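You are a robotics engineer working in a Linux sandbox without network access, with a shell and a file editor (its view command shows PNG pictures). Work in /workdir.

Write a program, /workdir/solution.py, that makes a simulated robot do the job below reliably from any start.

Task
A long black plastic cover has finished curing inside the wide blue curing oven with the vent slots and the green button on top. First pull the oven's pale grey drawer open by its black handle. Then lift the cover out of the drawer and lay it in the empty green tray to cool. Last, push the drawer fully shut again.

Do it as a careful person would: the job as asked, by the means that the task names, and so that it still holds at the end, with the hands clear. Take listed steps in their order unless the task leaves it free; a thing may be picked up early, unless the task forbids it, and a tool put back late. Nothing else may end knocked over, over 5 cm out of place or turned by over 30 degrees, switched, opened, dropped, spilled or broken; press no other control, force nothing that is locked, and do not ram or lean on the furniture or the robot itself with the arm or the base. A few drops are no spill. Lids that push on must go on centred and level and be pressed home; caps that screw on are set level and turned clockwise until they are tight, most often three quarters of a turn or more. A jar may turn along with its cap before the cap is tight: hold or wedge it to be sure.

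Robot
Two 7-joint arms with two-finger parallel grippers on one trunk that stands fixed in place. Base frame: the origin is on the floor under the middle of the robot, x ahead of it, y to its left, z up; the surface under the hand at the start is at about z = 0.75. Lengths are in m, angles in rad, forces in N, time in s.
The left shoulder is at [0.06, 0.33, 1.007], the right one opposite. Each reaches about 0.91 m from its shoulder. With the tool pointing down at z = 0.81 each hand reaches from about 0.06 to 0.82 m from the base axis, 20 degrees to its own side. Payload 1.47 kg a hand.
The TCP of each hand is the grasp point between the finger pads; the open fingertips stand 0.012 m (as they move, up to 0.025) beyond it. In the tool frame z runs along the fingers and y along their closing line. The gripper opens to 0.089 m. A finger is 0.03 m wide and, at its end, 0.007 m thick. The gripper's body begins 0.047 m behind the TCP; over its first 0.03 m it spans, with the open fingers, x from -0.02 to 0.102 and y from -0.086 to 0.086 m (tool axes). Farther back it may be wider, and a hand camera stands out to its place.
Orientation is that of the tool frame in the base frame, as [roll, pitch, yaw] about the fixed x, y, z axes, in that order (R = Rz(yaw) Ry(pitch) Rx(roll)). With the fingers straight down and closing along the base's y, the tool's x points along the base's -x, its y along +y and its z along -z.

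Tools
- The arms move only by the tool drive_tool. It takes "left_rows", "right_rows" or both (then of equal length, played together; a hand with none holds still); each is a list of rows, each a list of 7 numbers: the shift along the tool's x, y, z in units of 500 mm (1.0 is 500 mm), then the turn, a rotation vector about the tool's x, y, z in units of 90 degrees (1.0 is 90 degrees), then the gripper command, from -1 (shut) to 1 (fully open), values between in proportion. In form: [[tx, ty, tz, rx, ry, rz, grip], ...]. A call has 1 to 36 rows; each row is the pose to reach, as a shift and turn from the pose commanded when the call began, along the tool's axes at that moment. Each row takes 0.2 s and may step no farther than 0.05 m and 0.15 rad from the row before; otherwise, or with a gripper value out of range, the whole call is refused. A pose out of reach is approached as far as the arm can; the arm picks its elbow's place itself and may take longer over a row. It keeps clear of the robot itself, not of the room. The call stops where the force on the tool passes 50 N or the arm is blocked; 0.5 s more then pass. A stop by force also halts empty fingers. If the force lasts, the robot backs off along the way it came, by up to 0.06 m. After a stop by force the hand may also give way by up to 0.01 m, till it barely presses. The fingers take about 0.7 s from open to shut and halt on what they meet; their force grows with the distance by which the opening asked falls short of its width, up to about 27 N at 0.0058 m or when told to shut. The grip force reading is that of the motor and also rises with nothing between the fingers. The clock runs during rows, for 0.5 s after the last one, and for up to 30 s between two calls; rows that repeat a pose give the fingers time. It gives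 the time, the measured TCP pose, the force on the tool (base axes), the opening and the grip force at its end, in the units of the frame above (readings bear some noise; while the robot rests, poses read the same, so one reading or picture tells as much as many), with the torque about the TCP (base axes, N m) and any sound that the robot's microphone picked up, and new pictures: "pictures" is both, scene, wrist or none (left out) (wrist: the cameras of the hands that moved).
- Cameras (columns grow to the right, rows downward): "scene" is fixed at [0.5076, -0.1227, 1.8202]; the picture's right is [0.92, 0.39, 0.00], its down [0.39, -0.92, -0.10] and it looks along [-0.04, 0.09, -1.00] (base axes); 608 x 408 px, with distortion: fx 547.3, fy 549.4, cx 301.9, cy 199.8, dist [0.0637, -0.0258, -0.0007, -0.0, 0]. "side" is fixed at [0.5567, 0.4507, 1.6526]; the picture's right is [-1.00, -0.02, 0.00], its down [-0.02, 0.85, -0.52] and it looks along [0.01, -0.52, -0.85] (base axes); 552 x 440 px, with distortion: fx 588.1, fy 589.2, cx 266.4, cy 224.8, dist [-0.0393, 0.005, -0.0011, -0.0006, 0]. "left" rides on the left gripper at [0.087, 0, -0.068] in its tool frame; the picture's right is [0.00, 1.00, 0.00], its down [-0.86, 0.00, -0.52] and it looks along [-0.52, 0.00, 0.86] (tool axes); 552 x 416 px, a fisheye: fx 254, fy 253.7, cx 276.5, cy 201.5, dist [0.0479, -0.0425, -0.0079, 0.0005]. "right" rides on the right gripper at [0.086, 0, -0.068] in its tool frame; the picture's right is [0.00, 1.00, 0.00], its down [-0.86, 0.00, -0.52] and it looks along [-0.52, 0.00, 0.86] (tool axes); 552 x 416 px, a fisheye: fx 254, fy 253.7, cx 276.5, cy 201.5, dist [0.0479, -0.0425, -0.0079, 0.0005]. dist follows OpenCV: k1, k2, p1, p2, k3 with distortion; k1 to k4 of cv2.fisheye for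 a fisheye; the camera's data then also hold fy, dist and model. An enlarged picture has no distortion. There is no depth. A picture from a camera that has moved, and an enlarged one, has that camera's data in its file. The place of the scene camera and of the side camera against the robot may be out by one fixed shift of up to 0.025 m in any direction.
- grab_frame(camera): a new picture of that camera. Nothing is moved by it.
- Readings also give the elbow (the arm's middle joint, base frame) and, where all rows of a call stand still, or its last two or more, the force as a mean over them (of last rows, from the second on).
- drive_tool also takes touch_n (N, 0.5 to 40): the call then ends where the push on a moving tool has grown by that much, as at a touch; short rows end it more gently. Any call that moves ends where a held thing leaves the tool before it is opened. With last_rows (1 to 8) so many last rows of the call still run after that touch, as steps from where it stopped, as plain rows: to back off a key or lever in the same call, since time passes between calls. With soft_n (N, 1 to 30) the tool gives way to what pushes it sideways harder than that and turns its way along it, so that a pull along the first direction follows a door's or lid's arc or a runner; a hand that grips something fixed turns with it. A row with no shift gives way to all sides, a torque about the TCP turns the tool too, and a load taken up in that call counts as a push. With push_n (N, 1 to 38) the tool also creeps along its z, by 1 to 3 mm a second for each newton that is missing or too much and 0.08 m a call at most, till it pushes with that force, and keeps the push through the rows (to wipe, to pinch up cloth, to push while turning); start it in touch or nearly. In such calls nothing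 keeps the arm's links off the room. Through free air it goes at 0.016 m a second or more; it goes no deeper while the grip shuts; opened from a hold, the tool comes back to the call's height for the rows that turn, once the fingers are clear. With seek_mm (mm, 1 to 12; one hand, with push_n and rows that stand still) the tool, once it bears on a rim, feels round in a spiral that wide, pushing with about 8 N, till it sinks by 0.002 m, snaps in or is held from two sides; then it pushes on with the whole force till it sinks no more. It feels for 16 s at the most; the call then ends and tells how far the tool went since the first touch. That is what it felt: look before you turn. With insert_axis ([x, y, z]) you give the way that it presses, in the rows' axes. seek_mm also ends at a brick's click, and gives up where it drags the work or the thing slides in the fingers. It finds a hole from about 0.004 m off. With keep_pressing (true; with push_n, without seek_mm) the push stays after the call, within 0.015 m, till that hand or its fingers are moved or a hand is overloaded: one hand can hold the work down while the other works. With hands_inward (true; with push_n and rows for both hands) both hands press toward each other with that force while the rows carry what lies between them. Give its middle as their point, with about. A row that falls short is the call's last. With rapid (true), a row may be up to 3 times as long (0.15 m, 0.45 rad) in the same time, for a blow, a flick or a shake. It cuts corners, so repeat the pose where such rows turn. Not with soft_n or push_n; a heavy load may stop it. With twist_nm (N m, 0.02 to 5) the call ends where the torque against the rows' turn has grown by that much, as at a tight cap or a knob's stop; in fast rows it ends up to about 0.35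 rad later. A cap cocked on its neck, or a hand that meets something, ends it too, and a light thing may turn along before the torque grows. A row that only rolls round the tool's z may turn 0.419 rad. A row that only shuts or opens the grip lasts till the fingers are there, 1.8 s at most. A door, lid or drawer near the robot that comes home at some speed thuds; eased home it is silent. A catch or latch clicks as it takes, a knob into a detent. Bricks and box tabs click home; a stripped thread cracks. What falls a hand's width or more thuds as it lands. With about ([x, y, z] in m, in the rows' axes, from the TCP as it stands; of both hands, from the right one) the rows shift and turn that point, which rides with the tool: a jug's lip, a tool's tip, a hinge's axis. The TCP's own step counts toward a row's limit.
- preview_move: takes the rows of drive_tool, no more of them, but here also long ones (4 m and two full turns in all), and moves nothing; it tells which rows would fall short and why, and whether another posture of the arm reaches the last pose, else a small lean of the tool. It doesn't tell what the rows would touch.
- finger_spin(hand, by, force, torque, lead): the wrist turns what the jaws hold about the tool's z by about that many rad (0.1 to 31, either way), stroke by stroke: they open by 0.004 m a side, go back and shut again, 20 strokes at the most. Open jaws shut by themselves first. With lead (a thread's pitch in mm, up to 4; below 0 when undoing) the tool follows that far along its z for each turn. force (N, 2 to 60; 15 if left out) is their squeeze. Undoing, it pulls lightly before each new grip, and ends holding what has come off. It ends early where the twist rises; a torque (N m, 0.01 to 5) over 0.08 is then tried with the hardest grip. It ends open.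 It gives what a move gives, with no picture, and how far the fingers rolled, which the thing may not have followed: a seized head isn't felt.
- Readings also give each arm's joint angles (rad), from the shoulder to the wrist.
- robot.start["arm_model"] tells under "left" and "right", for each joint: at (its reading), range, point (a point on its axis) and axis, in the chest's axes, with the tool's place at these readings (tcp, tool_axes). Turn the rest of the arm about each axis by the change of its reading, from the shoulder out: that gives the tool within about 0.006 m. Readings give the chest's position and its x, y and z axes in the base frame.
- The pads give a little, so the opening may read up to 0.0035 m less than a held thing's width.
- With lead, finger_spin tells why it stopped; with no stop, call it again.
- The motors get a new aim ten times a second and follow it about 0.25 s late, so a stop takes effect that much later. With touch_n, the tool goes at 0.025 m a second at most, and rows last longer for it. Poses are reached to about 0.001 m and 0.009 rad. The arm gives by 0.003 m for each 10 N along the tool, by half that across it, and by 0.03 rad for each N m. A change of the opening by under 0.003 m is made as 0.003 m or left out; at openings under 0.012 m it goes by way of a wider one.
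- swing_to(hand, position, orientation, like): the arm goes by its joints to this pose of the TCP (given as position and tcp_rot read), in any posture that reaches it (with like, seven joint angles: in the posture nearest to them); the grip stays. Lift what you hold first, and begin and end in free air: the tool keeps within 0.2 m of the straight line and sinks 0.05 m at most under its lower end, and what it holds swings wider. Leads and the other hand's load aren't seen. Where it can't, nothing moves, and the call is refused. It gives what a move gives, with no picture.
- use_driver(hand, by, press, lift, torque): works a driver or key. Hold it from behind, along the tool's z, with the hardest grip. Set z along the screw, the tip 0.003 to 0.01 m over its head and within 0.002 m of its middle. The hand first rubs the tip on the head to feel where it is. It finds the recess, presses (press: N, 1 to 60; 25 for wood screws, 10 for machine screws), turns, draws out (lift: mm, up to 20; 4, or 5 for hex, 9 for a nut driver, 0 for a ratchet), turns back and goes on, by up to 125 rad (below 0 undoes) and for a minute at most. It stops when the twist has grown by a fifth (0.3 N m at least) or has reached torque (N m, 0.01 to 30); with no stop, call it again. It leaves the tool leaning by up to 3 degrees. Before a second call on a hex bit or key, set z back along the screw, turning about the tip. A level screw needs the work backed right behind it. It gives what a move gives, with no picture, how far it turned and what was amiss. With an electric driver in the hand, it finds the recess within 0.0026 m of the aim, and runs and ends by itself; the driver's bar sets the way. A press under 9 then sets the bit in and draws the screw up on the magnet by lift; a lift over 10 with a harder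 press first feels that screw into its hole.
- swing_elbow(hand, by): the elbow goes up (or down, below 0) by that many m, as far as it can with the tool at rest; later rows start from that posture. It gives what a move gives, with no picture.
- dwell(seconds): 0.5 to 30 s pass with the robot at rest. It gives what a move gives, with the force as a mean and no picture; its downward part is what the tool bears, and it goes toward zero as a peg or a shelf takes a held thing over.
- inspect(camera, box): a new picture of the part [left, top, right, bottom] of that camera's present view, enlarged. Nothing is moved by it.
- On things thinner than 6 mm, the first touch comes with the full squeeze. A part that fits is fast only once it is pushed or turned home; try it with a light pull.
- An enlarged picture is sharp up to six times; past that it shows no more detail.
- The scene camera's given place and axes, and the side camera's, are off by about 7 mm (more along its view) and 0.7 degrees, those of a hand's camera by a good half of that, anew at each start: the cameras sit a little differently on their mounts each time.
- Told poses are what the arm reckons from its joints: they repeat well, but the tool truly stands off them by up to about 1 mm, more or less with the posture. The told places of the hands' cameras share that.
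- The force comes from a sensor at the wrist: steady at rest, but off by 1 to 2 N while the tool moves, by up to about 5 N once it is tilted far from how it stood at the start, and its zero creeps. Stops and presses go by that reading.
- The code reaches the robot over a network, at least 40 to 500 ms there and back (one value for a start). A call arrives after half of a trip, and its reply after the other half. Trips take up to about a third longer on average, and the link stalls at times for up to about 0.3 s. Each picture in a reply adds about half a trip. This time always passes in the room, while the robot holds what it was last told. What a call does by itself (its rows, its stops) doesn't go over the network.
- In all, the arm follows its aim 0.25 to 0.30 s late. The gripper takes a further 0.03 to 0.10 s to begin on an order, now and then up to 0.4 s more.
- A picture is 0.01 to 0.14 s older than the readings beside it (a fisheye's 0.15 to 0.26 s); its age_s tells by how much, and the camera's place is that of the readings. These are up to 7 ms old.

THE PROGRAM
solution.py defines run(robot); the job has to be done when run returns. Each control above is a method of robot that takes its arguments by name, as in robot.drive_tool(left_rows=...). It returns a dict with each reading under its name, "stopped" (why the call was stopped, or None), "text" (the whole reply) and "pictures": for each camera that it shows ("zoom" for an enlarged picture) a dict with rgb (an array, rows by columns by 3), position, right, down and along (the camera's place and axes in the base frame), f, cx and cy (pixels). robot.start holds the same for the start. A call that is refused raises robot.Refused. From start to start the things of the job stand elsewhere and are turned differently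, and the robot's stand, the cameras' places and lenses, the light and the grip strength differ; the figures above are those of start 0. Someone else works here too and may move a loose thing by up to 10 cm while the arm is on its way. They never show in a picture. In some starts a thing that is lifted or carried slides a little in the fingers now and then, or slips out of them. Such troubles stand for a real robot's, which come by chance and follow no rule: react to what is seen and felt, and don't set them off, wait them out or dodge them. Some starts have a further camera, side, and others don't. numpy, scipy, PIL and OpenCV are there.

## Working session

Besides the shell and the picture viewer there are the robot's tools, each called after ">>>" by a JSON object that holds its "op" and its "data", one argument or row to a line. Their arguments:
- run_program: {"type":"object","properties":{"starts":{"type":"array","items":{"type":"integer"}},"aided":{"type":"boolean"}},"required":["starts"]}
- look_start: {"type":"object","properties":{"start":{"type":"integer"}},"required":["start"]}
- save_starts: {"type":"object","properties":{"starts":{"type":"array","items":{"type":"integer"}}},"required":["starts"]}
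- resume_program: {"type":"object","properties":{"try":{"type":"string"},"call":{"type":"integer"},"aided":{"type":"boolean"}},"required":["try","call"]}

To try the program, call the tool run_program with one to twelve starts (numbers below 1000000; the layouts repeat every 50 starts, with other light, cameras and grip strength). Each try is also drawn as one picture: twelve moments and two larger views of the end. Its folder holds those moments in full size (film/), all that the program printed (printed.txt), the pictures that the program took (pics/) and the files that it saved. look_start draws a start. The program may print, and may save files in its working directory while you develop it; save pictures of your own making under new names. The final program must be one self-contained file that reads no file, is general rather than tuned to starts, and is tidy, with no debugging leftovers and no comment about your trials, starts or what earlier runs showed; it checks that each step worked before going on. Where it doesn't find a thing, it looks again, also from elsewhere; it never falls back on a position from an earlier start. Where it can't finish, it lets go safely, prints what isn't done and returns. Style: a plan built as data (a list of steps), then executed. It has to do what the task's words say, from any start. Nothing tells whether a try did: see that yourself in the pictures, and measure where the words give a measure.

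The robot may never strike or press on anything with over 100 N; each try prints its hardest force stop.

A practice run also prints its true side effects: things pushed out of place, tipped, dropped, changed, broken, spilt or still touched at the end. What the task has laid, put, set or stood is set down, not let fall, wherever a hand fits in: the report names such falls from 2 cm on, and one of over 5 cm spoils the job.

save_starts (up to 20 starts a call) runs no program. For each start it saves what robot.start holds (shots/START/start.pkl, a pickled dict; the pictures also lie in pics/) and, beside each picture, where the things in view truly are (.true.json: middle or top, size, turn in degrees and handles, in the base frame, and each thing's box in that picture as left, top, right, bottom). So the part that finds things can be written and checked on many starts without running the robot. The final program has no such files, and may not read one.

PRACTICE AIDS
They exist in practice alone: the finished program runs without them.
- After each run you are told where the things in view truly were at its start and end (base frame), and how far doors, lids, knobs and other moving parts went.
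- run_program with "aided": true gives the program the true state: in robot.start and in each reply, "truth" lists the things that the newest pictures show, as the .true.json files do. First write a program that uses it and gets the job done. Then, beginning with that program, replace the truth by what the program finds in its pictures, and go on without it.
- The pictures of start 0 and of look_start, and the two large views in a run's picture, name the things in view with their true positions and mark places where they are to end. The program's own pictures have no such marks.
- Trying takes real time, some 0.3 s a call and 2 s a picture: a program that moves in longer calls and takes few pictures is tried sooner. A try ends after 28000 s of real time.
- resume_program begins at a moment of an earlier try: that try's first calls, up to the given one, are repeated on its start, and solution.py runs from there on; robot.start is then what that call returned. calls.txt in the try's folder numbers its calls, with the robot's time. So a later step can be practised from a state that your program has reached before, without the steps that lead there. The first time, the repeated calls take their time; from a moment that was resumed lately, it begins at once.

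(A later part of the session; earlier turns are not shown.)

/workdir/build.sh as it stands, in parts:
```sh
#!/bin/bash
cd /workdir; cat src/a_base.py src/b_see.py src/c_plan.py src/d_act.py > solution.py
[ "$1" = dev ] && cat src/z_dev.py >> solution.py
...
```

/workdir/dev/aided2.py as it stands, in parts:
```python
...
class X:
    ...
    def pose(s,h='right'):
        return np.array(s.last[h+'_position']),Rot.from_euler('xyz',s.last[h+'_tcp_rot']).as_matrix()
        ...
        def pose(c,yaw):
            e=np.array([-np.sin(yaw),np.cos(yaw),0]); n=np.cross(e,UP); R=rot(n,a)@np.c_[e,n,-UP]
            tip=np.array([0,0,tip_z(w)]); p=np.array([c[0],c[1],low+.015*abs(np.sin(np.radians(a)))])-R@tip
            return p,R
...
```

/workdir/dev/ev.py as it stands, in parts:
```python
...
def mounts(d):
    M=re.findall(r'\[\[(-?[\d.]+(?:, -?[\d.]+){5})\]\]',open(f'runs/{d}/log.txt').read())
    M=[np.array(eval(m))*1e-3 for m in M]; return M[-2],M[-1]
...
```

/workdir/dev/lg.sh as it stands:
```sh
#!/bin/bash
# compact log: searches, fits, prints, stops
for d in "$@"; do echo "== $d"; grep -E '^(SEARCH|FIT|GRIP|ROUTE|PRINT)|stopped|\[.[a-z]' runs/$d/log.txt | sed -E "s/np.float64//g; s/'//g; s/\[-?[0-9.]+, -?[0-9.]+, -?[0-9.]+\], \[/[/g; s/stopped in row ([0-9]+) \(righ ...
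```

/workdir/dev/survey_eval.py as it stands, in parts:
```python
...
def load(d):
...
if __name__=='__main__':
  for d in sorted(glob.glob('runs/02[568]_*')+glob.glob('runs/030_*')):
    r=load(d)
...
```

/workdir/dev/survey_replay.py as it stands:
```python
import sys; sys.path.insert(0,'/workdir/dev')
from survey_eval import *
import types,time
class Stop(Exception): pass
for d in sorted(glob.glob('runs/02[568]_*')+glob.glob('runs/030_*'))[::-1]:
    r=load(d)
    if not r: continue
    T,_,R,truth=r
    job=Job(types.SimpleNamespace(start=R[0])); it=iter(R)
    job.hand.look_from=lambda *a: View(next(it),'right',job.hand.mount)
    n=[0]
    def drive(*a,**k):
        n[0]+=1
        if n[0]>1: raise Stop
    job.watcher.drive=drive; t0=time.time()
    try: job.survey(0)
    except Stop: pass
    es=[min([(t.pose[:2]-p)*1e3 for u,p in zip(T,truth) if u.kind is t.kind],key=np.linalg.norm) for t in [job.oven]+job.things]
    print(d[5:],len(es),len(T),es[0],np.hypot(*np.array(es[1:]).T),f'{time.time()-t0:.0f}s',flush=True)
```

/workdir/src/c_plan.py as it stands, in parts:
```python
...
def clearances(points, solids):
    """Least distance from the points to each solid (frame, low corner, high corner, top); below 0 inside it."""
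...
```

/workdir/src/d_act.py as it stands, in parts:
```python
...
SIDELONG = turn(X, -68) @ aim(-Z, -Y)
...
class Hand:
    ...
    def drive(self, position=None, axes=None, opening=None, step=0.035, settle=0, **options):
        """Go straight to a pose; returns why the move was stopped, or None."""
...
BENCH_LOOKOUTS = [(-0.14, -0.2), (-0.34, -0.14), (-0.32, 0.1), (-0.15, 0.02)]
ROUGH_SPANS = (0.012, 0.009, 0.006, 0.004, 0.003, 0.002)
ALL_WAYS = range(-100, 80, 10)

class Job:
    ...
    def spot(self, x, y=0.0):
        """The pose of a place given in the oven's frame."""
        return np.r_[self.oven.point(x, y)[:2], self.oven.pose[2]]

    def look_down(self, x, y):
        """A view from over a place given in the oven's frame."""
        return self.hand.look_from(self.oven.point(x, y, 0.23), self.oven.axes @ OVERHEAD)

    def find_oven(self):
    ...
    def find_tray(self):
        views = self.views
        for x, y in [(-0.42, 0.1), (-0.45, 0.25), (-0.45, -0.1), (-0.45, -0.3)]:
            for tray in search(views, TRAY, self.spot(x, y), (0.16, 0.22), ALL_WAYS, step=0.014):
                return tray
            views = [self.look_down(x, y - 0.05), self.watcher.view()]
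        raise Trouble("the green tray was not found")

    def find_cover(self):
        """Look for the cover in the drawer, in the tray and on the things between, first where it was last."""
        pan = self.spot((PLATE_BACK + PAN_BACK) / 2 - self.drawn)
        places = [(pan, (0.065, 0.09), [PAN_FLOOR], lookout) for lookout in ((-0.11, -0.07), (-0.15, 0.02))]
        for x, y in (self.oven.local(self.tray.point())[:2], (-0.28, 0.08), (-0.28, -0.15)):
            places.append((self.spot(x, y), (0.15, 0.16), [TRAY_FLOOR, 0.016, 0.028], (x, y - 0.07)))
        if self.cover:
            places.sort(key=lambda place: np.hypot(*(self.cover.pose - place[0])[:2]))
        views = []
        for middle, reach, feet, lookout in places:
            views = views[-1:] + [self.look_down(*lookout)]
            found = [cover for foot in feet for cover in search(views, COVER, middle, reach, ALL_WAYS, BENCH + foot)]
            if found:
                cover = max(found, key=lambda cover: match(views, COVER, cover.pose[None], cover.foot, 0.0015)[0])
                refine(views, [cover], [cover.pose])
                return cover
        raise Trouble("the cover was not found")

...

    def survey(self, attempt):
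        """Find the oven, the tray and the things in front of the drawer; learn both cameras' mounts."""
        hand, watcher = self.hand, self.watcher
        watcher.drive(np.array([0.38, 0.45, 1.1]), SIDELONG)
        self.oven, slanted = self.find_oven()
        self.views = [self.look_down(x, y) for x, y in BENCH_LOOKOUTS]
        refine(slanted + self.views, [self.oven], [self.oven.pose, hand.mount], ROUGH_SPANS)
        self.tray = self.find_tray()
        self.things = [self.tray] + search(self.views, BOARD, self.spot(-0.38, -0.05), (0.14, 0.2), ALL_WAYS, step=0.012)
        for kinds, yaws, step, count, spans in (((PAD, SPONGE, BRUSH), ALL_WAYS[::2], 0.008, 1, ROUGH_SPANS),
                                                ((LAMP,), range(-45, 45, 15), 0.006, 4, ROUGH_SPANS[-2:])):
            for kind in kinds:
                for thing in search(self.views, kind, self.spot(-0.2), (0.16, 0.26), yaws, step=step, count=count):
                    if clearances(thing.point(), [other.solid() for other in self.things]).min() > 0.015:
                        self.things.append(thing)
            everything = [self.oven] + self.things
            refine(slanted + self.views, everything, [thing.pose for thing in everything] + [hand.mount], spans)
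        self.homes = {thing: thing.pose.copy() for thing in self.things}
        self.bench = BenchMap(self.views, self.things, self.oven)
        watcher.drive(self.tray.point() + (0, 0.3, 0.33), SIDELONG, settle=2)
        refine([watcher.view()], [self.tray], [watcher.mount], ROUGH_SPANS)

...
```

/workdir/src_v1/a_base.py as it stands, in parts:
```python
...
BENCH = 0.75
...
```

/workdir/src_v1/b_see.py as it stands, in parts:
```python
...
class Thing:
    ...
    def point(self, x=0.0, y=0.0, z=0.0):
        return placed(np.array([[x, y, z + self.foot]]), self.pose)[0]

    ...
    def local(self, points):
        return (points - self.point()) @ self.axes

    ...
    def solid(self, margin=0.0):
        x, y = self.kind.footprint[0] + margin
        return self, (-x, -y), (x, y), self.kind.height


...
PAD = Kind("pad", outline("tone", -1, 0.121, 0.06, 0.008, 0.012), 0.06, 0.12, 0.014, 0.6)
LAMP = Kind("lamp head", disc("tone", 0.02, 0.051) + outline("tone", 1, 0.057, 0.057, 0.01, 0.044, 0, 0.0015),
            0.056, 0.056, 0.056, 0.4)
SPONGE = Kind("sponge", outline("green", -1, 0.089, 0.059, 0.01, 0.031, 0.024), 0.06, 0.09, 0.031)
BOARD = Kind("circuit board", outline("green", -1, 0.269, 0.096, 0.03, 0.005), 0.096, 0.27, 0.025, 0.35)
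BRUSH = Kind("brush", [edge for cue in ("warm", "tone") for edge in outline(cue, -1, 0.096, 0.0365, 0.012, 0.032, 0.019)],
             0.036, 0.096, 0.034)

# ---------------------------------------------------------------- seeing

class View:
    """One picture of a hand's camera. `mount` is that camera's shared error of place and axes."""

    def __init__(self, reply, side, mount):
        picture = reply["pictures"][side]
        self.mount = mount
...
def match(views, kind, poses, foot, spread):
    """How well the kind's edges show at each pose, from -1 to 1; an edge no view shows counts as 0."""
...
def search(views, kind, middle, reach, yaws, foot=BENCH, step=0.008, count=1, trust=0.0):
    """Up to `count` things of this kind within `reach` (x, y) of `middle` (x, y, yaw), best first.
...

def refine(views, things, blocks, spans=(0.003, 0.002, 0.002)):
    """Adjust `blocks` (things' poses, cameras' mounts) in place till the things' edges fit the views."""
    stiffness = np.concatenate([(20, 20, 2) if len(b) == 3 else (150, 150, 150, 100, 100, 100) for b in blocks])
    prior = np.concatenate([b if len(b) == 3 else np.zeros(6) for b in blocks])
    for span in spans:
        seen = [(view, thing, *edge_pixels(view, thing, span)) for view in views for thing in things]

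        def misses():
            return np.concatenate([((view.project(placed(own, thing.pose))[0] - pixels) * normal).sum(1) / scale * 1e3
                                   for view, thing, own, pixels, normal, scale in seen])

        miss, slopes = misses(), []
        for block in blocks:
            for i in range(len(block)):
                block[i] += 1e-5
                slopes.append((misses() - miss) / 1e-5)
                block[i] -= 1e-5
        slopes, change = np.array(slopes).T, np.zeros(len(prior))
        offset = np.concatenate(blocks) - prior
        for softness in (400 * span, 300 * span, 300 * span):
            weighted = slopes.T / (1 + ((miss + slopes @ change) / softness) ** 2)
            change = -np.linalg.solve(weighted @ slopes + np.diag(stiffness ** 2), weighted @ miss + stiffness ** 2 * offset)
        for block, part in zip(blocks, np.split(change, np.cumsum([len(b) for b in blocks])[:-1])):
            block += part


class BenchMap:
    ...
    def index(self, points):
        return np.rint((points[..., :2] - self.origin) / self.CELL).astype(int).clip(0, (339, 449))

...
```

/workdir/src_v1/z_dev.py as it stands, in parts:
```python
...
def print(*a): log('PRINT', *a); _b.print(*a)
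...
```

```bash
cd /workdir && cat > dev/tmp2.py <<'E'
import sys; sys.path.insert(0,'/workdir/dev')
from survey_eval import *
import types,time
W=replace(LAMP,score=0.0)
for d in sorted(glob.glob('runs/02[568]_*')+glob.glob('runs/030_*')):
    r=load(d)
    if not r: continue
    T,mount,R,truth=r
    if '35' in d: mount=np.array([7.4,0.6,1.5,-5.8,1.4,1.1])/1e3
    views=[View(x,'right',mount) for x in R]
    o=T[0]
    tr=[t for t in R[2]['truth']+R[3]['truth'] if t['name']=='lamp head']
    P=[p for u,p in zip(T,truth) if u.kind is LAMP]; P.sort(key=lambda p:p[1])
    Yw=[min(tr,key=lambda t:np.hypot(*(p-t['centre'][:2]))).get('yaw',0) for p in P]
    out=f'{d[5:]:13s} {o.local(np.r_[P[0],0])[0]:.2f},{o.local(np.r_[P[0],0])[1]:.2f}'
    for vs in ([2,3,4,5],[2],[2,3],[0,2,3]):
        F=search([views[i] for i in vs],W,np.r_[o.point(-0.2,-0.1)[:2],o.pose[2]],(0.12,0.16),range(-45,45,15),step=0.006,count=4)
        sc=lambda t:np.mean([match([views[i] for i in vs],LAMP,t.pose[None],BENCH,s)[0] for s in (.0015,.004)])
        out+=' |'
        for p,y in zip(P,Yw):
            t=min(F,key=lambda t:np.hypot(*(t.pose[:2]-p)))
            out+=f' {np.hypot(*(t.pose[:2]-p))*1e3:3.0f},{(np.degrees(t.pose[2])-y+45)%90-45:3.0f},{sc(t)*100:2.0f}'
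        f=[sc(t) for t in F if min(np.hypot(*(t.pose[:2]-p)) for p in P)>0.03]
        out+=f' f{max(f,default=0)*100:2.0f}'
    print(out,flush=True)
E
python3 dev/tmp2.py
```

```text
025_start102  -0.25,-0.15 |   2,  0,65   1,  0,67 f38 |   1, -3,71   1,  1,74 f33 |   1, -0,70   2,  1,68 f39 |   1, -0,71   1,  3,62 f41
025_start109  -0.21,-0.20 |   2,  1,52   3, -0,66 f39 |   2, -0,62   3, -0,73 f37 |   2, -0,54   3, -0,66 f50 |   3, -2,60   3, -0,65 f49
025_start59   -0.21,-0.19 |   1, -1,54   1, -0,61 f35 |   1, -1,58   2,  1,69 f35 |   1, -1,52   1,  1,62 f53 |   1, -1,55   1,  2,60 f54
025_start62   -0.21,-0.20 |   9, 21,48   1,  1,64 f39 |   1,  0,53   2,  0,66 f40 |   9, 20,49   1,  1,63 f49 |   0, -0,49   1,  1,64 f40
025_start75   -0.15,-0.15 |   2,  3,64   2, -2,52 f38 |   2,  1,54   7,-15,46 f39 |   2,  2,62   2, -2,53 f38 |   2,  2,67   2,  1,56 f37
025_start78   -0.26,-0.15 |   2, -1,59   2, -3,63 f35 |   2, -1,63   2,  1,67 f35 |   1, -3,60   1, -1,61 f34 |   1, -1,59   1, -0,59 f35
026_start101  -0.14,-0.15 |   1, -0,61   1,  0,53 f37 |   1, -1,44   8,-30,53 f38 |   1, -2,56   3,  3,51 f38 |   1, -2,60   1,  1,54 f38
026_start105  -0.16,-0.16 |   0,  2,62   1, -1,58 f37 |   1, -1,57   6,-16,54 f39 |   1, -0,60   1, -1,52 f38 |   1, -0,66   2,  0,52 f39
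026_start106  -0.14,-0.16 |   1,  2,69   1, -1,57 f37 |   1,  0,64   1, -1,63 f44 |   1,  0,66   1, -1,62 f37 |   1,  0,65   1, -1,63 f38
026_start114  -0.18,-0.15 |   2,  1,64   2, -3,58 f38 |   2, -0,56   3,  0,59 f44 |   2, -1,60   1, -1,60 f37 |   1,  1,63   1,  0,60 f39
026_start117  -0.16,-0.16 |   1, -4,55   1,  1,51 f34 |   7,-35,40   9,-20,49 f36 |   2, -3,51   1,  1,47 f33 |   2, -3,58   1,  1,55 f34
026_start118  -0.17,-0.15 |   1,  1,55   1, -1,53 f34 |   1, -1,39   8,-28,53 f40 |   1, -3,54   0, -1,54 f33 |   1, -3,59   0, -0,57 f33
026_start121  -0.13,-0.15 |   1, -0,61   1, -1,56 f37 |   1, -0,50   5,-21,54 f38 |   1, -0,59   1, -1,55 f38 |   1, -0,61   1,  0,58 f39
026_start122  -0.16,-0.16 |   2,  3,55   1,  1,48 f37 |   9,-18,43  10,-27,49 f37 |   2,  1,51   1,  1,43 f37 |   2,  1,53   2,  0,48 f34
026_start123  -0.17,-0.15 |   2, -0,60   1,  1,52 f36 |   2, -1,49  10,-27,56 f36 |   2, -2,60   2,  1,53 f36 |   3, -1,63   2,  1,58 f33
026_start124  -0.18,-0.16 |   2, -2,60   2, -1,58 f35 |   7,-16,46   8,-29,55 f36 |   2, -2,60   2, -0,60 f35 |   2, -2,63   1, -0,61 f35
026_start126  -0.13,-0.15 |   2,  0,63   1, -2,60 f37 |   1,  0,61   2, -1,60 f40 |   1, -0,63   1, -2,59 f36 |   2,  0,64   2,  1,61 f37
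026_start129  -0.13,-0.16 |   0, -2,69   1, -1,60 f39 |   0,  0,57   1, -1,54 f35 |   0, -2,64   0,  0,60 f39 |   0, -2,68   1,  1,63 f40
028_start114  -0.18,-0.15 |   2,  1,63   1,  0,58 f39 |   2, -0,56   2,  1,58 f39 |   1, -0,59   1,  0,61 f38 |   1,  0,62   1,  1,62 f39
028_start153  -0.27,-0.16 |   2,  2,53   1, -0,62 f35 |   3, -0,62   1,  2,64 f38 |   2,  2,53   1,  1,61 f34 |   2,  1,54   1,  1,61 f34
028_start160  -0.21,-0.12 |   2, -1,66   1,  0,63 f39 |   3,  1,56   2,  0,65 f39 |   1, -1,61   1,  1,67 f38 |   1,  0,64   1,  1,67 f40
028_start163  -0.21,-0.20 |  10, 22,47   1, -1,62 f38 |   1, -2,55   1, -2,69 f40 |   1, -2,48   1, -1,61 f50 |   1, -3,54   1, -0,59 f50
028_start166  -0.21,-0.20 |   2, -0,51   2,  2,60 f34 |   2, -1,58   2,  0,68 f36 |   2, -1,51   2,  1,60 f50 |   2,  0,47   2,  1,58 f40
028_start177  -0.19,-0.15 |   1, -0,63   0, -1,59 f36 |   1,  0,58   2,  0,58 f39 |   0,  0,61   1, -1,63 f35 |   0,  0,64   0,  1,64 f32
030_start35   -0.13,-0.15 |   2, -1,67   2, -0,56 f43 |  50, -8,39   0,  0,51 f43 |   2, -2,62   2,  0,54 f44 |   2, -1,64   2,  0,59 f33
```

```bash
cd /workdir && sed -i 's/for vs in (\[2,3,4,5\],\[2\],\[2,3\],\[0,2,3\])/for vs in ([0,2,3,4,5],[0,2,3,5],[0,1,2,3,4,5])/' dev/tmp2.py && python3 dev/tmp2.py
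```

```text
025_start102  -0.25,-0.15 |   1,  0,66   1,  0,65 f40 |   1, -0,68   1,  3,63 f38 |   1,  1,66   1,  0,64 f38
025_start109  -0.21,-0.20 |   3, -1,57   3, -0,66 f39 |   3,  1,58   3, -0,66 f39 |   3, -1,57   3, -0,66 f39
025_start59   -0.21,-0.19 |   1, -1,54   1,  4,61 f35 |   1, -1,54   1, -0,60 f35 |   1, -1,54   1, -0,61 f35
025_start62   -0.21,-0.20 |   2,  9,47   1,  1,64 f40 |   2,  9,47   1,  1,65 f39 |   1, -0,45   1,  1,64 f35
025_start75   -0.15,-0.15 |   2,  3,67   2, -2,54 f38 |   2,  3,67   2, -2,55 f37 |   2,  3,67   2, -2,55 f38
025_start78   -0.26,-0.15 |   1, -2,58   2, -1,62 f36 |   1, -2,60   2, -1,62 f35 |   1, -2,57   2, -1,62 f36
026_start101  -0.14,-0.15 |   1, -0,62   1,  1,56 f35 |   1, -0,62   1,  1,56 f36 |   1, -0,62   1,  1,57 f34
026_start105  -0.16,-0.16 |   1,  2,65   1, -0,55 f37 |   1,  2,66   1, -1,56 f37 |   1,  2,66   2,  0,56 f37
026_start106  -0.14,-0.16 |   1,  1,67   1, -1,59 f38 |   1,  1,67   1, -1,59 f37 |   1,  2,67   1, -1,61 f37
026_start114  -0.18,-0.15 |   1,  1,65   1,  1,58 f39 |   1,  1,65   1,  1,60 f38 |   1,  1,65   1,  1,57 f39
026_start117  -0.16,-0.16 |   1, -4,59   1,  1,56 f35 |   1, -4,59   1,  1,57 f34 |   1, -4,59   1,  1,55 f35
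026_start118  -0.17,-0.15 |   1,  2,58   1, -0,55 f33 |   1, -1,58   1, -0,57 f33 |   1,  2,58   1,  1,55 f34
026_start121  -0.13,-0.15 |   1, -0,62   1, -0,58 f37 |   1, -0,62   1, -0,59 f37 |   1, -1,62   1, -0,61 f37
026_start122  -0.16,-0.16 |   2,  3,56   1,  1,50 f35 |   2,  2,56   1,  0,51 f35 |   2,  2,56   1, -2,51 f35
026_start123  -0.17,-0.15 |   2, -1,62   2,  1,55 f33 |   2, -1,62   2,  1,57 f33 |   2, -1,63   2, -1,54 f33
026_start124  -0.18,-0.16 |   1, -2,63   1, -1,59 f35 |   1, -2,63   1, -1,60 f34 |   1, -0,63   1, -1,58 f35
026_start126  -0.13,-0.15 |   2,  2,63   1, -2,61 f37 |   2, -0,63   1, -2,62 f37 |   2,  2,63   1, -2,63 f37
026_start129  -0.13,-0.16 |   0, -2,71   1, -1,62 f40 |   0, -2,70   1, -1,63 f39 |   0, -2,68   1, -0,64 f39
028_start114  -0.18,-0.15 |   1,  1,64   1,  1,59 f39 |   1,  1,64   1,  1,61 f39 |   1,  1,64   1,  2,59 f39
028_start153  -0.27,-0.16 |   2,  2,54   1,  1,63 f37 |   3,  0,55   1,  1,62 f37 |   2, -0,54   0,  0,63 f37
028_start160  -0.21,-0.12 |   2,  2,66   1,  1,64 f39 |   1, -1,67   1,  1,65 f39 |   1, -1,66   1,  0,64 f39
028_start163  -0.21,-0.20 |   2,  4,51   1, -0,62 f39 |   1,  2,52   1, -0,61 f38 |   1, -3,50   1, -1,62 f39
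028_start166  -0.21,-0.20 |   1,  2,47   2,  2,59 f34 |   2,  2,48   2,  2,58 f34 |   2,  0,46   2,  2,58 f34
028_start177  -0.19,-0.15 |   1,  1,63   0, -0,60 f32 |   1,  0,64   0,  0,62 f32 |   1,  0,63   0,  0,59 f32
030_start35   -0.13,-0.15 |   2, -0,67   2,  0,59 f33 |   2, -0,66   2,  0,59 f33 |   2,  1,67   2,  0,61 f32
```

```bash
cd /workdir && python3 - <<'E'
p='src/d_act.py'; s=open(p).read()
old=s[s.index('    def survey(self'):s.index('        self.homes = {thing: thing.pose.copy()')]
new='''    def survey(self, attempt):
        """Find the oven, the tray and the things in front of the drawer; learn both cameras' mounts."""
        hand, watcher = self.hand, self.watcher
        watcher.drive(np.array([0.38, 0.45, 1.1]), SIDELONG)
        self.oven, slanted = self.find_oven()
        self.views = [self.look_down(x, y) for x, y in BENCH_LOOKOUTS]
        views = slanted + self.views
        refine(views, [self.oven], [self.oven.pose, hand.mount], ROUGH_SPANS)
        self.tray = self.find_tray()
        self.things = [self.tray] + search(self.views, BOARD, self.spot(-0.38, -0.05), (0.14, 0.2), ALL_WAYS, step=0.012)
        for kind in (PAD, SPONGE, BRUSH):
            self.note(search(self.views, kind, self.spot(-0.2), (0.16, 0.26), ALL_WAYS[::2]))
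        self.fit_bench(views, ROUGH_SPANS)
        self.note(search(views, LAMP, self.spot(-0.2), (0.16, 0.24), range(-45, 45, 15), step=0.006, count=4))
        self.fit_bench(views, FINE_SPANS)
'''
s=s.replace(old,new)
s=s.replace('''    def find_cover(self):''','''    def note(self, found):
        """Add the found things that do not stand where another is known to be."""
        for thing in found:
            if clearances(thing.point(), [other.solid() for other in self.things]).min() > 0.015:
                self.things.append(thing)

    def fit_bench(self, views, spans):
        everything = [self.oven] + self.things
        refine(views, everything, [thing.pose for thing in everything] + [self.hand.mount], spans)

    def find_cover(self):''')
s=s.replace('''ROUGH_SPANS = (0.012, 0.009, 0.006, 0.004, 0.003, 0.002)
''','')
open(p,'w').write(s)
p='src/b_see.py'; s=open(p).read()
s=s.replace('''def refine(views, things, blocks, spans=(0.003, 0.002, 0.002)):''','''def refine(views, things, blocks, spans=FINE_SPANS):''')
s=s.replace('''# ---------------------------------------------------------------- seeing

''','''# ---------------------------------------------------------------- seeing

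ROUGH_SPANS = (0.012, 0.009, 0.006, 0.004, 0.003, 0.002)
FINE_SPANS = (0.003, 0.002, 0.002)


''')
s=s.replace("0.056, 0.056, 0.056, 0.4)","0.056, 0.056, 0.056, 0.41)")
open(p,'w').write(s)
E
./build.sh dev; python3 dev/survey_replay.py
```

```text
1276 solution.py
030_start35 8 8 [1.7 0.8] [3.2 0.9 0.8 1.5 0.7 1.4 1.2] 10s
028_start177 8 8 [ 1.7 -0.8] [0.5 1.5 1.2 1.6 1.2 0.5 0.7] 10s
028_start166 8 8 [-0.1 -0.4] [4.2 0.3 1.  0.6 0.9 1.2 1. ] 10s
028_start163 8 8 [ 1.  -0.1] [4.4 1.3 0.5 1.4 1.1 0.5 0.5] 11s
028_start160 8 8 [ 0.4 -0.3] [2.1 1.3 0.4 0.8 0.7 0.2 0.2] 11s
028_start153 8 8 [-0.6  1.5] [3.3 1.3 1.1 1.1 1.2 1.  2.3] 11s
028_start114 8 8 [ 0.3 -0.8] [1.1 0.7 1.2 0.9 1.2 0.2 0.5] 11s
026_start129 8 8 [0.3 0.3] [1.6 0.6 1.1 0.8 1.  0.4 0.6] 11s
026_start126 8 8 [ 1.4 -0.6] [4.6 0.9 0.7 0.9 0.6 0.8 1.1] 11s
026_start124 8 8 [-0.2  0.1] [1.  0.7 1.  0.8 1.1 0.8 0.7] 10s
026_start123 8 8 [ 2.1 -1.5] [5.7 1.9 1.8 2.1 1.7 1.6 1.8] 10s
026_start122 8 8 [ 2.4 -0.6] [0.4 1.2 1.7 2.4 1.2 1.  1.1] 10s
026_start121 8 8 [-0.1 -0.2] [7.3 1.5 1.6 0.4 1.6 1.1 0.9] 11s
026_start118 8 8 [-0.2 -0.1] [1.8 0.8 1.1 0.6 1.4 0.2 0.4] 10s
026_start117 8 8 [2.  0.3] [6.5 1.3 0.6 2.2 0.6 1.  0.9] 11s
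026_start114 8 8 [ 0.4 -1. ] [1.  0.8 1.3 0.9 1.2 0.6 0.7] 10s
026_start106 8 8 [0.9 1. ] [2.9 0.6 1.1 2.  1.2 0.8 0.8] 11s
026_start105 8 8 [0.4 0.5] [4.1 1.4 0.7 1.7 0.7 1.1 0.8] 11s
026_start101 8 8 [ 1.2 -1.1] [5.4 1.  1.3 1.  1.4 0.8 0.7] 12s
025_start78 8 8 [ 0.7 -0.7] [3.7 0.4 1.2 0.7 1.5 0.8 0.4] 12s
025_start75 8 8 [1.2 0.1] [1.4 1.9 0.6 1.9 0.4 1.4 1.4] 11s
025_start62 8 8 [0.6 0.8] [4.1 0.5 0.5 0.3 0.2 0.2 0.2] 11s
025_start59 8 8 [ 1.4 -1.2] [1.9 2.2 1.6 2.2 1.5 1.  1. ] 10s
025_start109 8 8 [ 0.2 -1.7] [3.7 1.8 1.1 0.8 1.  1.9 2. ] 10s
025_start102 8 8 [ 1.4 -1.3] [3.7 0.3 0.8 0.5 1.4 0.8 0.9] 11s
```

>>> {"op": "run_program", "data": {
  "starts": [35,85,135,185],
  "aided": true
}}

```text
start 35: the program ran to its end; ended at 302 s after 170 calls; force stops 0; side effects: esd brush was pushed out of place; alcohol dish was pushed out of place; picture: runs/031_start35/film.png
truly, at the start (base frame, m): curing box drawer middle [0.938, -0.02, 0.784], slid to 0.0 (shut 0.0, open 0.17); green pass tray top [0.502, 0.15, 0.754], turned 0.0 degrees; driver board middle [0.534, -0.14, 0.762], turned -88.0 degrees; green pass tray middle [0.502, 0.15, 0.765], turned 0.0 degrees; lamp head middle [0.712, -0.1, 0.778], turned -82.0 degrees; lamp head middle [0.722, -0.175, 0.778], turned -100.0 degrees; sponge middle [0.687, 0.005, 0.765]; board brush middle [0.692, 0.13, 0.767], turned -90.0 degrees; white-dot hub bearing middle [0.74, 0.315, 0.775], slid to 0.0 (shut 0.0, open 0.007); white-dot spindle hub middle [0.74, 0.315, 0.761], turned -90.0 degrees
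truly, at the end (base frame, m): curing box drawer middle [0.938, -0.02, 0.784], slid to -0.0 (shut 0.0, open 0.17); black yoke cover middle [0.499, 0.152, 0.765], turned -91.0 degrees; green pass tray top [0.502, 0.15, 0.754], turned 0.0 degrees; driver board middle [0.534, -0.14, 0.762], turned -88.0 degrees; lamp head middle [0.625, 0.545, 0.778], turned -84.0 degrees; lamp head middle [0.62, 0.615, 0.778], turned -84.0 degrees; lamp head middle [0.715, 0.535, 0.778], turned -87.0 degrees; red-dot hub bearing middle [0.74, 0.435, 0.775], slid to 0.0 (shut 0.0, open 0.007); motor lead middle [0.435, -0.588, 0.764]; lamp head middle [0.722, -0.176, 0.778], turned -99.0 degrees; yellow-dot hub bearing middle [0.745, 0.375, 0.775], slid to 0.0 (shut 0.0, open 0.007); lamp head middle [0.71, 0.61, 0.778], turned -101.0 degrees; red-dot spindle hub middle [0.74, 0.435, 0.761], turned -90.0 degrees; white connector middle [0.345, -0.586, 0.753], turned 178.0 degrees; yellow-dot spindle hub middle [0.745, 0.375, 0.761], turned -90.0 degrees; white-dot hub bearing middle [0.74, 0.315, 0.775], slid to 0.0 (shut 0.0, open 0.007)
truly, parts that move: curing box drawer slides from 0 (shut) to 170 (open) mm: 0 at the start, 0 to 156.3 on the way, -0 at the end; white-dot hub bearing slides from 0 (shut) to 7 (open) mm: 0 at the start, 0 to 0 on the way, 0 at the end; curing box start button slides from 0 (shut) to 4 (open) mm: -0 at the start, -0 to -0 on the way, -0 at the end; press ram slides from 0 (shut) to 50 (open) mm: 0 at the start, 0 to 0 on the way, 0 at the end; yellow-dot hub bearing slides from 0 (shut) to 7 (open) mm: 0 at the start, 0 to 0 on the way, 0 at the end; red-dot hub bearing slides from 0 (shut) to 7 (open) mm: 0 at the start, 0 to 0 on the way, 0 at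 the end
put the pad back: the place for the pad is not free
Not done: put the pad back
put the brush back: the place for the brush is not free
Not done: put the brush back

start 85: the program ran to its end; ended at 362 s after 185 calls; force stops 0; side effects: none; picture: runs/031_start85/film.png
truly, at the start (base frame, m): curing box drawer middle [0.938, -0.02, 0.784], slid to 0.0 (shut 0.0, open 0.17); black yoke cover middle [0.954, 0.033, 0.78], turned -89.0 degrees; green pass tray top [0.502, 0.15, 0.754], turned 0.0 degrees; lamp head middle [0.722, -0.175, 0.778], turned -100.0 degrees; driver board middle [0.534, -0.14, 0.762], turned -88.0 degrees; lamp head middle [0.712, -0.1, 0.778], turned -82.0 degrees; green pass tray middle [0.502, 0.15, 0.765], turned 0.0 degrees; sponge middle [0.687, 0.005, 0.765]; curing box start button middle [0.94, -0.14, 0.88], slid to -0.0 (shut 0.0, open 0.004); board brush middle [0.692, 0.13, 0.767], turned -90.0 degrees; alcohol pad middle [0.758, 0.1, 0.757], turned -90.0 degrees; white-dot hub bearing middle [0.74, 0.315, 0.775], slid to 0.0 (shut 0.0, open 0.007)
truly, at the end (base frame, m): curing box drawer middle [0.938, -0.02, 0.784], slid to -0.0 (shut 0.0, open 0.17); black yoke cover middle [0.504, 0.16, 0.765], turned -89.0 degrees; green pass tray top [0.502, 0.15, 0.754], turned 0.0 degrees; driver board middle [0.534, -0.14, 0.762], turned -88.0 degrees; lamp head middle [0.625, 0.545, 0.778], turned -84.0 degrees; lamp head middle [0.62, 0.615, 0.778], turned -84.0 degrees; lamp head middle [0.715, 0.535, 0.778], turned -87.0 degrees; red-dot hub bearing middle [0.74, 0.435, 0.775], slid to 0.0 (shut 0.0, open 0.007); motor lead middle [0.435, -0.588, 0.764]; lamp head middle [0.723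, -0.177, 0.778], turned -99.0 degrees; yellow-dot hub bearing middle [0.745, 0.375, 0.775], slid to 0.0 (shut 0.0, open 0.007); red-dot spindle hub middle [0.74, 0.435, 0.761], turned -90.0 degrees; lamp head middle [0.71, 0.61, 0.778], turned -101.0 degrees; yellow-dot spindle hub middle [0.745, 0.375, 0.761], turned -90.0 degrees; white-dot hub bearing middle [0.74, 0.315, 0.775], slid to 0.0 (shut 0.0, open 0.007); white connector middle [0.345, -0.586, 0.753], turned 178.0 degrees
truly, parts that move: curing box drawer slides from 0 (shut) to 170 (open) mm: 0 at the start, 0 to 157 on the way, -0 at the end; curing box start button slides from 0 (shut) to 4 (open) mm: -0 at the start, -0 to -0 on the way, -0 at the end; white-dot hub bearing slides from 0 (shut) to 7 (open) mm: 0 at the start, 0 to 0 on the way, 0 at the end; press ram slides from 0 (shut) to 50 (open) mm: 0 at the start, 0 to 0 on the way, 0 at the end; yellow-dot hub bearing slides from 0 (shut) to 7 (open) mm: 0 at the start, 0 to 0 on the way, 0 at the end; red-dot hub bearing slides from 0 (shut) to 7 (open) mm: 0 at the start, 0 to 0 on the way, 0 at the end

start 135: the program ran to its end; ended at 366 s after 231 calls; force stops 0; side effects: none; picture: runs/031_start135/film.png
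truly, at the start (base frame, m): curing box drawer middle [0.938, -0.02, 0.784], slid to 0.0 (shut 0.0, open 0.17); green pass tray top [0.502, 0.15, 0.754], turned 0.0 degrees; green pass tray middle [0.502, 0.15, 0.765], turned 0.0 degrees; driver board middle [0.534, -0.14, 0.762], turned -88.0 degrees; board brush middle [0.692, 0.13, 0.767], turned -90.0 degrees; white-dot hub bearing middle [0.74, 0.315, 0.775], slid to 0.0 (shut 0.0, open 0.007); white-dot spindle hub middle [0.74, 0.315, 0.761], turned -90.0 degrees; yellow-dot hub bearing middle [0.745, 0.375, 0.775], slid to 0.0 (shut 0.0, open 0.007); lamp head middle [0.712, -0.1, 0.778], turned -82.0 degrees; yellow-dot spindle hub middle [0.745, 0.375, 0.761], turned -90.0 degrees; lamp head middle [0.722, -0.175, 0.778], turned -100.0 degrees; sponge middle [0.687, 0.005, 0.765]; red-dot hub bearing middle [0.74, 0.435, 0.775], slid to 0.0 (shut 0.0, open 0.007); white spacer middle [0.778, 0.262, 0.768], turned -90.0 degrees; lamp head middle [0.625, 0.545, 0.778], turned -84.0 degrees; red-dot spindle hub middle [0.74, 0.435, 0.761], turned -90.0 degrees
truly, at the end (base frame, m): curing box drawer middle [0.938, -0.02, 0.784], slid to -0.0 (shut 0.0, open 0.17); black yoke cover middle [0.499, 0.154, 0.765], turned -90.0 degrees; green pass tray top [0.502, 0.15, 0.754], turned 0.0 degrees; driver board middle [0.534, -0.14, 0.762], turned -88.0 degrees; lamp head middle [0.625, 0.545, 0.778], turned -84.0 degrees; lamp head middle [0.62, 0.615, 0.778], turned -84.0 degrees; lamp head middle [0.715, 0.535, 0.778], turned -87.0 degrees; red-dot hub bearing middle [0.74, 0.435, 0.775], slid to 0.0 (shut 0.0, open 0.007); motor lead middle [0.435, -0.588, 0.764]; lamp head middle [0.722, -0.174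, 0.778], turned -100.0 degrees; yellow-dot hub bearing middle [0.745, 0.375, 0.775], slid to 0.0 (shut 0.0, open 0.007); lamp head middle [0.71, 0.61, 0.778], turned -101.0 degrees; red-dot spindle hub middle [0.74, 0.435, 0.761], turned -90.0 degrees; white connector middle [0.345, -0.586, 0.753], turned 178.0 degrees; yellow-dot spindle hub middle [0.745, 0.375, 0.761], turned -90.0 degrees; white-dot hub bearing middle [0.74, 0.315, 0.775], slid to 0.0 (shut 0.0, open 0.007)
truly, parts that move: curing box drawer slides from 0 (shut) to 170 (open) mm: 0 at the start, 0 to 155.8 on the way, -0 at the end; white-dot hub bearing slides from 0 (shut) to 7 (open) mm: 0 at the start, 0 to 0 on the way, 0 at the end; yellow-dot hub bearing slides from 0 (shut) to 7 (open) mm: 0 at the start, 0 to 0 on the way, 0 at the end; red-dot hub bearing slides from 0 (shut) to 7 (open) mm: 0 at the start, 0 to 0 on the way, 0 at the end; curing box start button slides from 0 (shut) to 4 (open) mm: -0 at the start, -0 to -0 on the way, -0 at the end; press ram slides from 0 (shut) to 50 (open) mm: 0 at the start, 0 to 0 on the way, 0 at the end
put the pad back: the pad needs another grip for the rest of the way
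put the pad back: the pad needs another grip for the rest of the way

start 185: the program ran to its end; ended at 321 s after 169 calls; force stops 0; side effects: esd brush was pushed out of place; alcohol dish was pushed out of place; picture: runs/031_start185/film.png
truly, at the start (base frame, m): curing box drawer middle [0.938, -0.02, 0.784], slid to 0.0 (shut 0.0, open 0.17); black yoke cover middle [0.954, 0.033, 0.78], turned -89.0 degrees; green pass tray top [0.502, 0.15, 0.754], turned 0.0 degrees; green pass tray middle [0.502, 0.15, 0.765], turned 0.0 degrees; driver board middle [0.534, -0.14, 0.762], turned -88.0 degrees; board brush middle [0.692, 0.13, 0.767], turned -90.0 degrees; sponge middle [0.687, 0.005, 0.765]; lamp head middle [0.722, -0.175, 0.778], turned -100.0 degrees; lamp head middle [0.712, -0.1, 0.778], turned -82.0 degrees; alcohol pad middle [0.758, 0.1, 0.757], turned -90.0 degrees; white-dot hub bearing middle [0.74, 0.315, 0.775], slid to 0.0 (shut 0.0, open 0.007); white-dot spindle hub middle [0.74, 0.315, 0.761], turned -90.0 degrees; white spacer middle [0.778, 0.262, 0.768], turned -90.0 degrees; yellow-dot hub bearing middle [0.745, 0.375, 0.775], slid to 0.0 (shut 0.0, open 0.007)
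truly, at the end (base frame, m): curing box drawer middle [0.938, -0.02, 0.784], slid to -0.0 (shut 0.0, open 0.17); black yoke cover middle [0.5, 0.159, 0.765], turned -90.0 degrees; green pass tray top [0.502, 0.15, 0.754], turned 0.0 degrees; driver board middle [0.534, -0.14, 0.762], turned -88.0 degrees; lamp head middle [0.625, 0.545, 0.778], turned -84.0 degrees; lamp head middle [0.62, 0.615, 0.778], turned -84.0 degrees; lamp head middle [0.715, 0.535, 0.778], turned -87.0 degrees; red-dot hub bearing middle [0.74, 0.435, 0.775], slid to 0.0 (shut 0.0, open 0.007); motor lead middle [0.435, -0.588, 0.764]; lamp head middle [0.723, -0.174, 0.778], turned -99.0 degrees; yellow-dot hub bearing middle [0.745, 0.375, 0.775], slid to 0.0 (shut 0.0, open 0.007); lamp head middle [0.71, 0.61, 0.778], turned -101.0 degrees; red-dot spindle hub middle [0.74, 0.435, 0.761], turned -90.0 degrees; white connector middle [0.345, -0.586, 0.753], turned 178.0 degrees; yellow-dot spindle hub middle [0.745, 0.375, 0.761], turned -90.0 degrees; white-dot hub bearing middle [0.74, 0.315, 0.775], slid to 0.0 (shut 0.0, open 0.007)
truly, parts that move: curing box drawer slides from 0 (shut) to 170 (open) mm: 0 at the start, 0 to 153.7 on the way, -0 at the end; white-dot hub bearing slides from 0 (shut) to 7 (open) mm: 0 at the start, 0 to 0 on the way, 0 at the end; yellow-dot hub bearing slides from 0 (shut) to 7 (open) mm: 0 at the start, 0 to 0 on the way, 0 at the end; curing box start button slides from 0 (shut) to 4 (open) mm: -0 at the start, -0 to -0 on the way, -0 at the end; press ram slides from 0 (shut) to 50 (open) mm: 0 at the start, 0 to 0 on the way, 0 at the end; red-dot hub bearing slides from 0 (shut) to 7 (open) mm: 0 at the start, 0 to 0 on the way, 0 at the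 end
put the pad back: the place for the pad is not free
Not done: put the pad back
put the brush back: the place for the brush is not free
Not done: put the brush back
```

```bash
cd /workdir && for r in 031_start35 031_start135; do W=200 dev/lg.sh $r | grep -v -E 'TOUCH|^SEARCH' | sed -n '1p;5,200p' | sed 's/bias=[-0-9.e]*,//; s/depth=[-0-9.e]*,//'; done
```

```text
== 031_start35
FIT [(oven,[1.6,0.4,-0.2]),(tray,[-1.5,3.8,-1.3]),(circuit board,[0.2,0.3,-0.1]),(pad,[0.5,0.2,-0.0]),(sponge,[1.1,0.2,-0.1]),(brush,[0.4,0.4,-0.0]),(lamp head,[0.7,0.1,0.4]),(lamp head,[0.7,0.4,0.6])
FIT [] [[-2.7,11.7,-21.0,12.4,1.4,12.8]]
GRIP Grip(spot=((0.0),0),width=0.036,opening=(0.048),lean=35,cant=0.0,heading=0) (0.633,0.0076) 0.3s
FIT [(brush,[1.1,-0.4,-0.3])] []
ROUTE brush [[0.69,0.13],[0.659,0.121],[0.629,0.112]] 0.012
FIT [(brush,[1.1,-0.5,0.5])] []
GRIP Grip(spot=((0.0026449047106269744),-0.015),width=0.06,opening=(0.08328980942125394),lean=45,cant=0.0,heading=-10) (0.642,0.0076) 0.3s
FIT [(pad,[0.9,-0.6,-0.0])] []
ROUTE pad [[0.759,0.099],[0.759,0.122],[0.699,0.122]] 0.012
FIT [(pad,[1.2,-0.9,0.4])] []
GRIP Grip(spot=((0.0),0),width=0.056,opening=(0.071),lean=5,cant=0.0,heading=0) (0.615,0.0111) 0.2s
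FIT [(lamp head,[1.2,0.6,-0.1])] []
ROUTE lamp head [[0.714,-0.099],[0.644,-0.07],[0.575,-0.042]] 0.043
FIT [(lamp head,[1.7,0.4,-0.2])] []
GRIP Grip(spot=((0.0),0),width=0.056,opening=(0.071),lean=0,cant=0.0,heading=0) (0.607,0.0155) 0.1s
FIT [(lamp head,[1.1,-0.2,-0.2])] []
ROUTE lamp head [[0.725,-0.176],[0.727,-0.203],[0.729,-0.23]] 0.012
FIT [(lamp head,[0.7,0.3,-0.3])] []
FIT [(cover,[0.5,-0.7,-0.4])] []
GRIP Grip(spot=(0.099,-0.008),width=0.003,opening=0.016,lean=(20.0),cant=0,heading=-90) (0.632,0.0096) 0.9s
FIT [(cover,[0.8,1.1,-0.5])] []
FIT [(tray,[-1.8,2.3,-0.7])] []
FIT [(cover,[0.1,2.2,-0.9])] []
FIT [(tray,[0.4,2.8,-0.2])] []
FIT [(drawer,[2.4,1.2,-0.4])] []
FIT [(drawer,[2.4,0.4,-0.2])] []
FIT [(pad,[0.5,0.5,-0.1])] []
FIT [(sponge,[1.4,1.0,-0.6])] []
FIT [(brush,[0.0,0.7,0.3])] []
FIT [(lamp head,[-0.0,0.2,-0.2])] []
FIT [(lamp head,[-0.4,0.8,-0.8])] []
GRIP Grip(spot=((0.0),0),width=0.056,opening=(0.074),lean=0,cant=0.0,heading=0) (0.602,0.0399) 0.0s
FIT [(lamp head,[0.1,0.6,0.2])] []
ROUTE lamp head [[0.729,-0.228],[0.726,-0.202],[0.723,-0.175]] 0.012
FIT [(lamp head,[1.3,-0.1,-0.3])] []
GRIP Grip(spot=((0.0),0),width=0.056,opening=(0.074),lean=5,cant=0.0,heading=0) (0.504,0.0188) 0.1s
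FIT [(lamp head,[2.1,0.4,-0.1])] []
ROUTE lamp head [[0.575,-0.041],[0.644,-0.07],[0.713,-0.1]] 0.043
FIT [(lamp head,[0.5,0.1,0.3])] []
GRIP Grip(spot=((0.0026246599057777203),-0.03),width=0.06,opening=(0.07462465990577771),lean=20,cant=0.0,heading=-5) (0.64,0.0067) 2.2s
FIT [(pad,[1.4,-0.6,-0.3])] []
PRINT put the pad back: the place for the pad is not free
PRINT Not done: put the pad back
PRINT put the brush back: the place for the brush is not free
PRINT Not done: put the brush back
== 031_start135
FIT [(oven,[-0.2,0.2,0.0]),(tray,[-3.9,4.9,-1.1]),(circuit board,[-1.3,-0.2,0.1]),(pad,[-1.5,-0.2,-0.2]),(sponge,[-0.2,0.2,-0.1]),(brush,[-1.4,-0.3,-0.2]),(lamp head,[-0.4,-0.1,-0.1]),(lamp head,[-0.4
FIT [] [[5.6,17.2,-15.3,13.5,6.2,0.1]]
GRIP Grip(spot=((0.0),0),width=0.036,opening=(0.054),lean=30,cant=0.0,heading=0) (0.641,0.0068) 0.5s
FIT [(brush,[-0.9,-0.7,-0.4])] []
ROUTE brush [[0.691,0.129],[0.659,0.121],[0.627,0.114]] 0.012
FIT [(brush,[-1.3,-0.6,0.0])] []
GRIP Grip(spot=((0.0026449047106269744),-0.015),width=0.06,opening=(0.08328980942125394),lean=45,cant=0.0,heading=-10) (0.64,0.0075) 0.4s
FIT [(pad,[-1.0,-0.3,0.0])] []
ROUTE pad [[0.757,0.1],[0.757,0.122],[0.697,0.122]] 0.012
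FIT [(pad,[-1.4,-0.2,0.1])] []
GRIP Grip(spot=((0.0),0),width=0.056,opening=(0.071),lean=5,cant=0.0,heading=0) (0.614,0.0114) 0.2s
FIT [(lamp head,[-0.1,0.4,0.6])] []
ROUTE lamp head [[0.714,-0.099],[0.644,-0.069],[0.575,-0.04]] 0.043
FIT [(lamp head,[-1.1,0.6,-1.7])] []
GRIP Grip(spot=((0.0),0),width=0.056,opening=(0.074),lean=5,cant=0.0,heading=0) (0.597,0.0141) 0.1s
FIT [(lamp head,[-0.4,0.1,-0.1])] []
ROUTE lamp head [[0.722,-0.175],[0.728,-0.203],[0.735,-0.232]] 0.012
FIT [(lamp head,[-0.2,0.4,-0.4])] []
FIT [(cover,[-1.0,2.3,-0.3])] []
GRIP Grip(spot=(0.099,-0.008),width=0.003,opening=0.016,lean=(20.0),cant=0,heading=-90) (0.631,0.0094) 1.0s
FIT [(cover,[-0.9,1.4,-0.4])] []
FIT [(tray,[-4.3,4.0,-0.4])] []
FIT [(cover,[-1.1,0.6,-0.5])] []
FIT [(tray,[-0.8,4.7,0.3])] []
FIT [(drawer,[1.5,1.3,-0.5])] []
FIT [(drawer,[0.1,0.5,-0.0])] []
FIT [(pad,[-1.2,0.6,0.1])] []
FIT [(sponge,[-0.4,0.6,0.0])] []
FIT [(brush,[-1.9,0.1,0.5])] []
FIT [(lamp head,[-0.4,0.6,0.4])] []
FIT [(lamp head,[-2.5,1.0,-0.2])] []
GRIP Grip(spot=((0.0),0),width=0.056,opening=(0.074),lean=0,cant=0.0,heading=0) (0.608,0.0464) 0.0s
FIT [(lamp head,[0.4,0.3,1.5])] []
ROUTE lamp head [[0.737,-0.233],[0.729,-0.204],[0.722,-0.175]] 0.012
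FIT [(lamp head,[-0.4,-0.1,-0.4])] []
GRIP Grip(spot=((0.0),0),width=0.056,opening=(0.074),lean=0,cant=0.0,heading=0) (0.515,0.0237) 0.1s
FIT [(lamp head,[-0.6,0.7,-0.9])] []
ROUTE lamp head [[0.576,-0.039],[0.644,-0.069],[0.712,-0.1]] 0.043
FIT [(lamp head,[-0.1,0.3,-0.4])] []
GRIP Grip(spot=((0.0026246599057777203),-0.03),width=0.06,opening=(0.07462465990577771),lean=20,cant=0.0,heading=-5) (0.641,0.0075) 2.2s
FIT [(pad,[-1.1,0.2,0.0])] []
ROUTE pad [[0.701,0.123],[0.711,0.118],[0.721,0.112]] 0.012
FIT [(pad,[-1.4,0.2,-0.1])] []
PRINT put the pad back: the pad needs another grip for the rest of the way
FIT [(pad,[-1.4,0.3,0.2])] []
GRIP Grip(spot=((0.0),0),width=0.06,opening=(0.07799999999999999),lean=40,cant=0.0,heading=0) (0.617,0.0125) 0.7s
FIT [(pad,[-1.3,0.5,0.0])] []
ROUTE pad [[0.725,0.112],[0.745,0.112],[0.745,0.106]] 0.012
FIT [(pad,[-0.8,-0.9,0.5])] []
PRINT put the pad back: the pad needs another grip for the rest of the way
FIT [(pad,[-1.1,-0.1,0.5])] []
GRIP Grip(spot=((0.0),-0.015),width=0.06,opening=(0.07799999999999999),lean=40,cant=0.0,heading=0) (0.631,0.0123) 0.5s
FIT [(pad,[-1.0,-0.6,0.5])] []
ROUTE pad [[0.742,0.106],[0.76,0.106],[0.76,0.097]] 0.012
FIT [(pad,[-1.0,-0.9,0.4])] []
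GRIP Grip(spot=((0.0),0),width=0.036,opening=(0.054),lean=30,cant=0.0,heading=0) (0.58,0.0076) 0.3s
FIT [(brush,[-0.9,-0.4,0.2])] []
ROUTE brush [[0.627,0.115],[0.659,0.123],[0.691,0.13]] 0.012
FIT [(brush,[-1.3,-0.5,-0.0])] []
```

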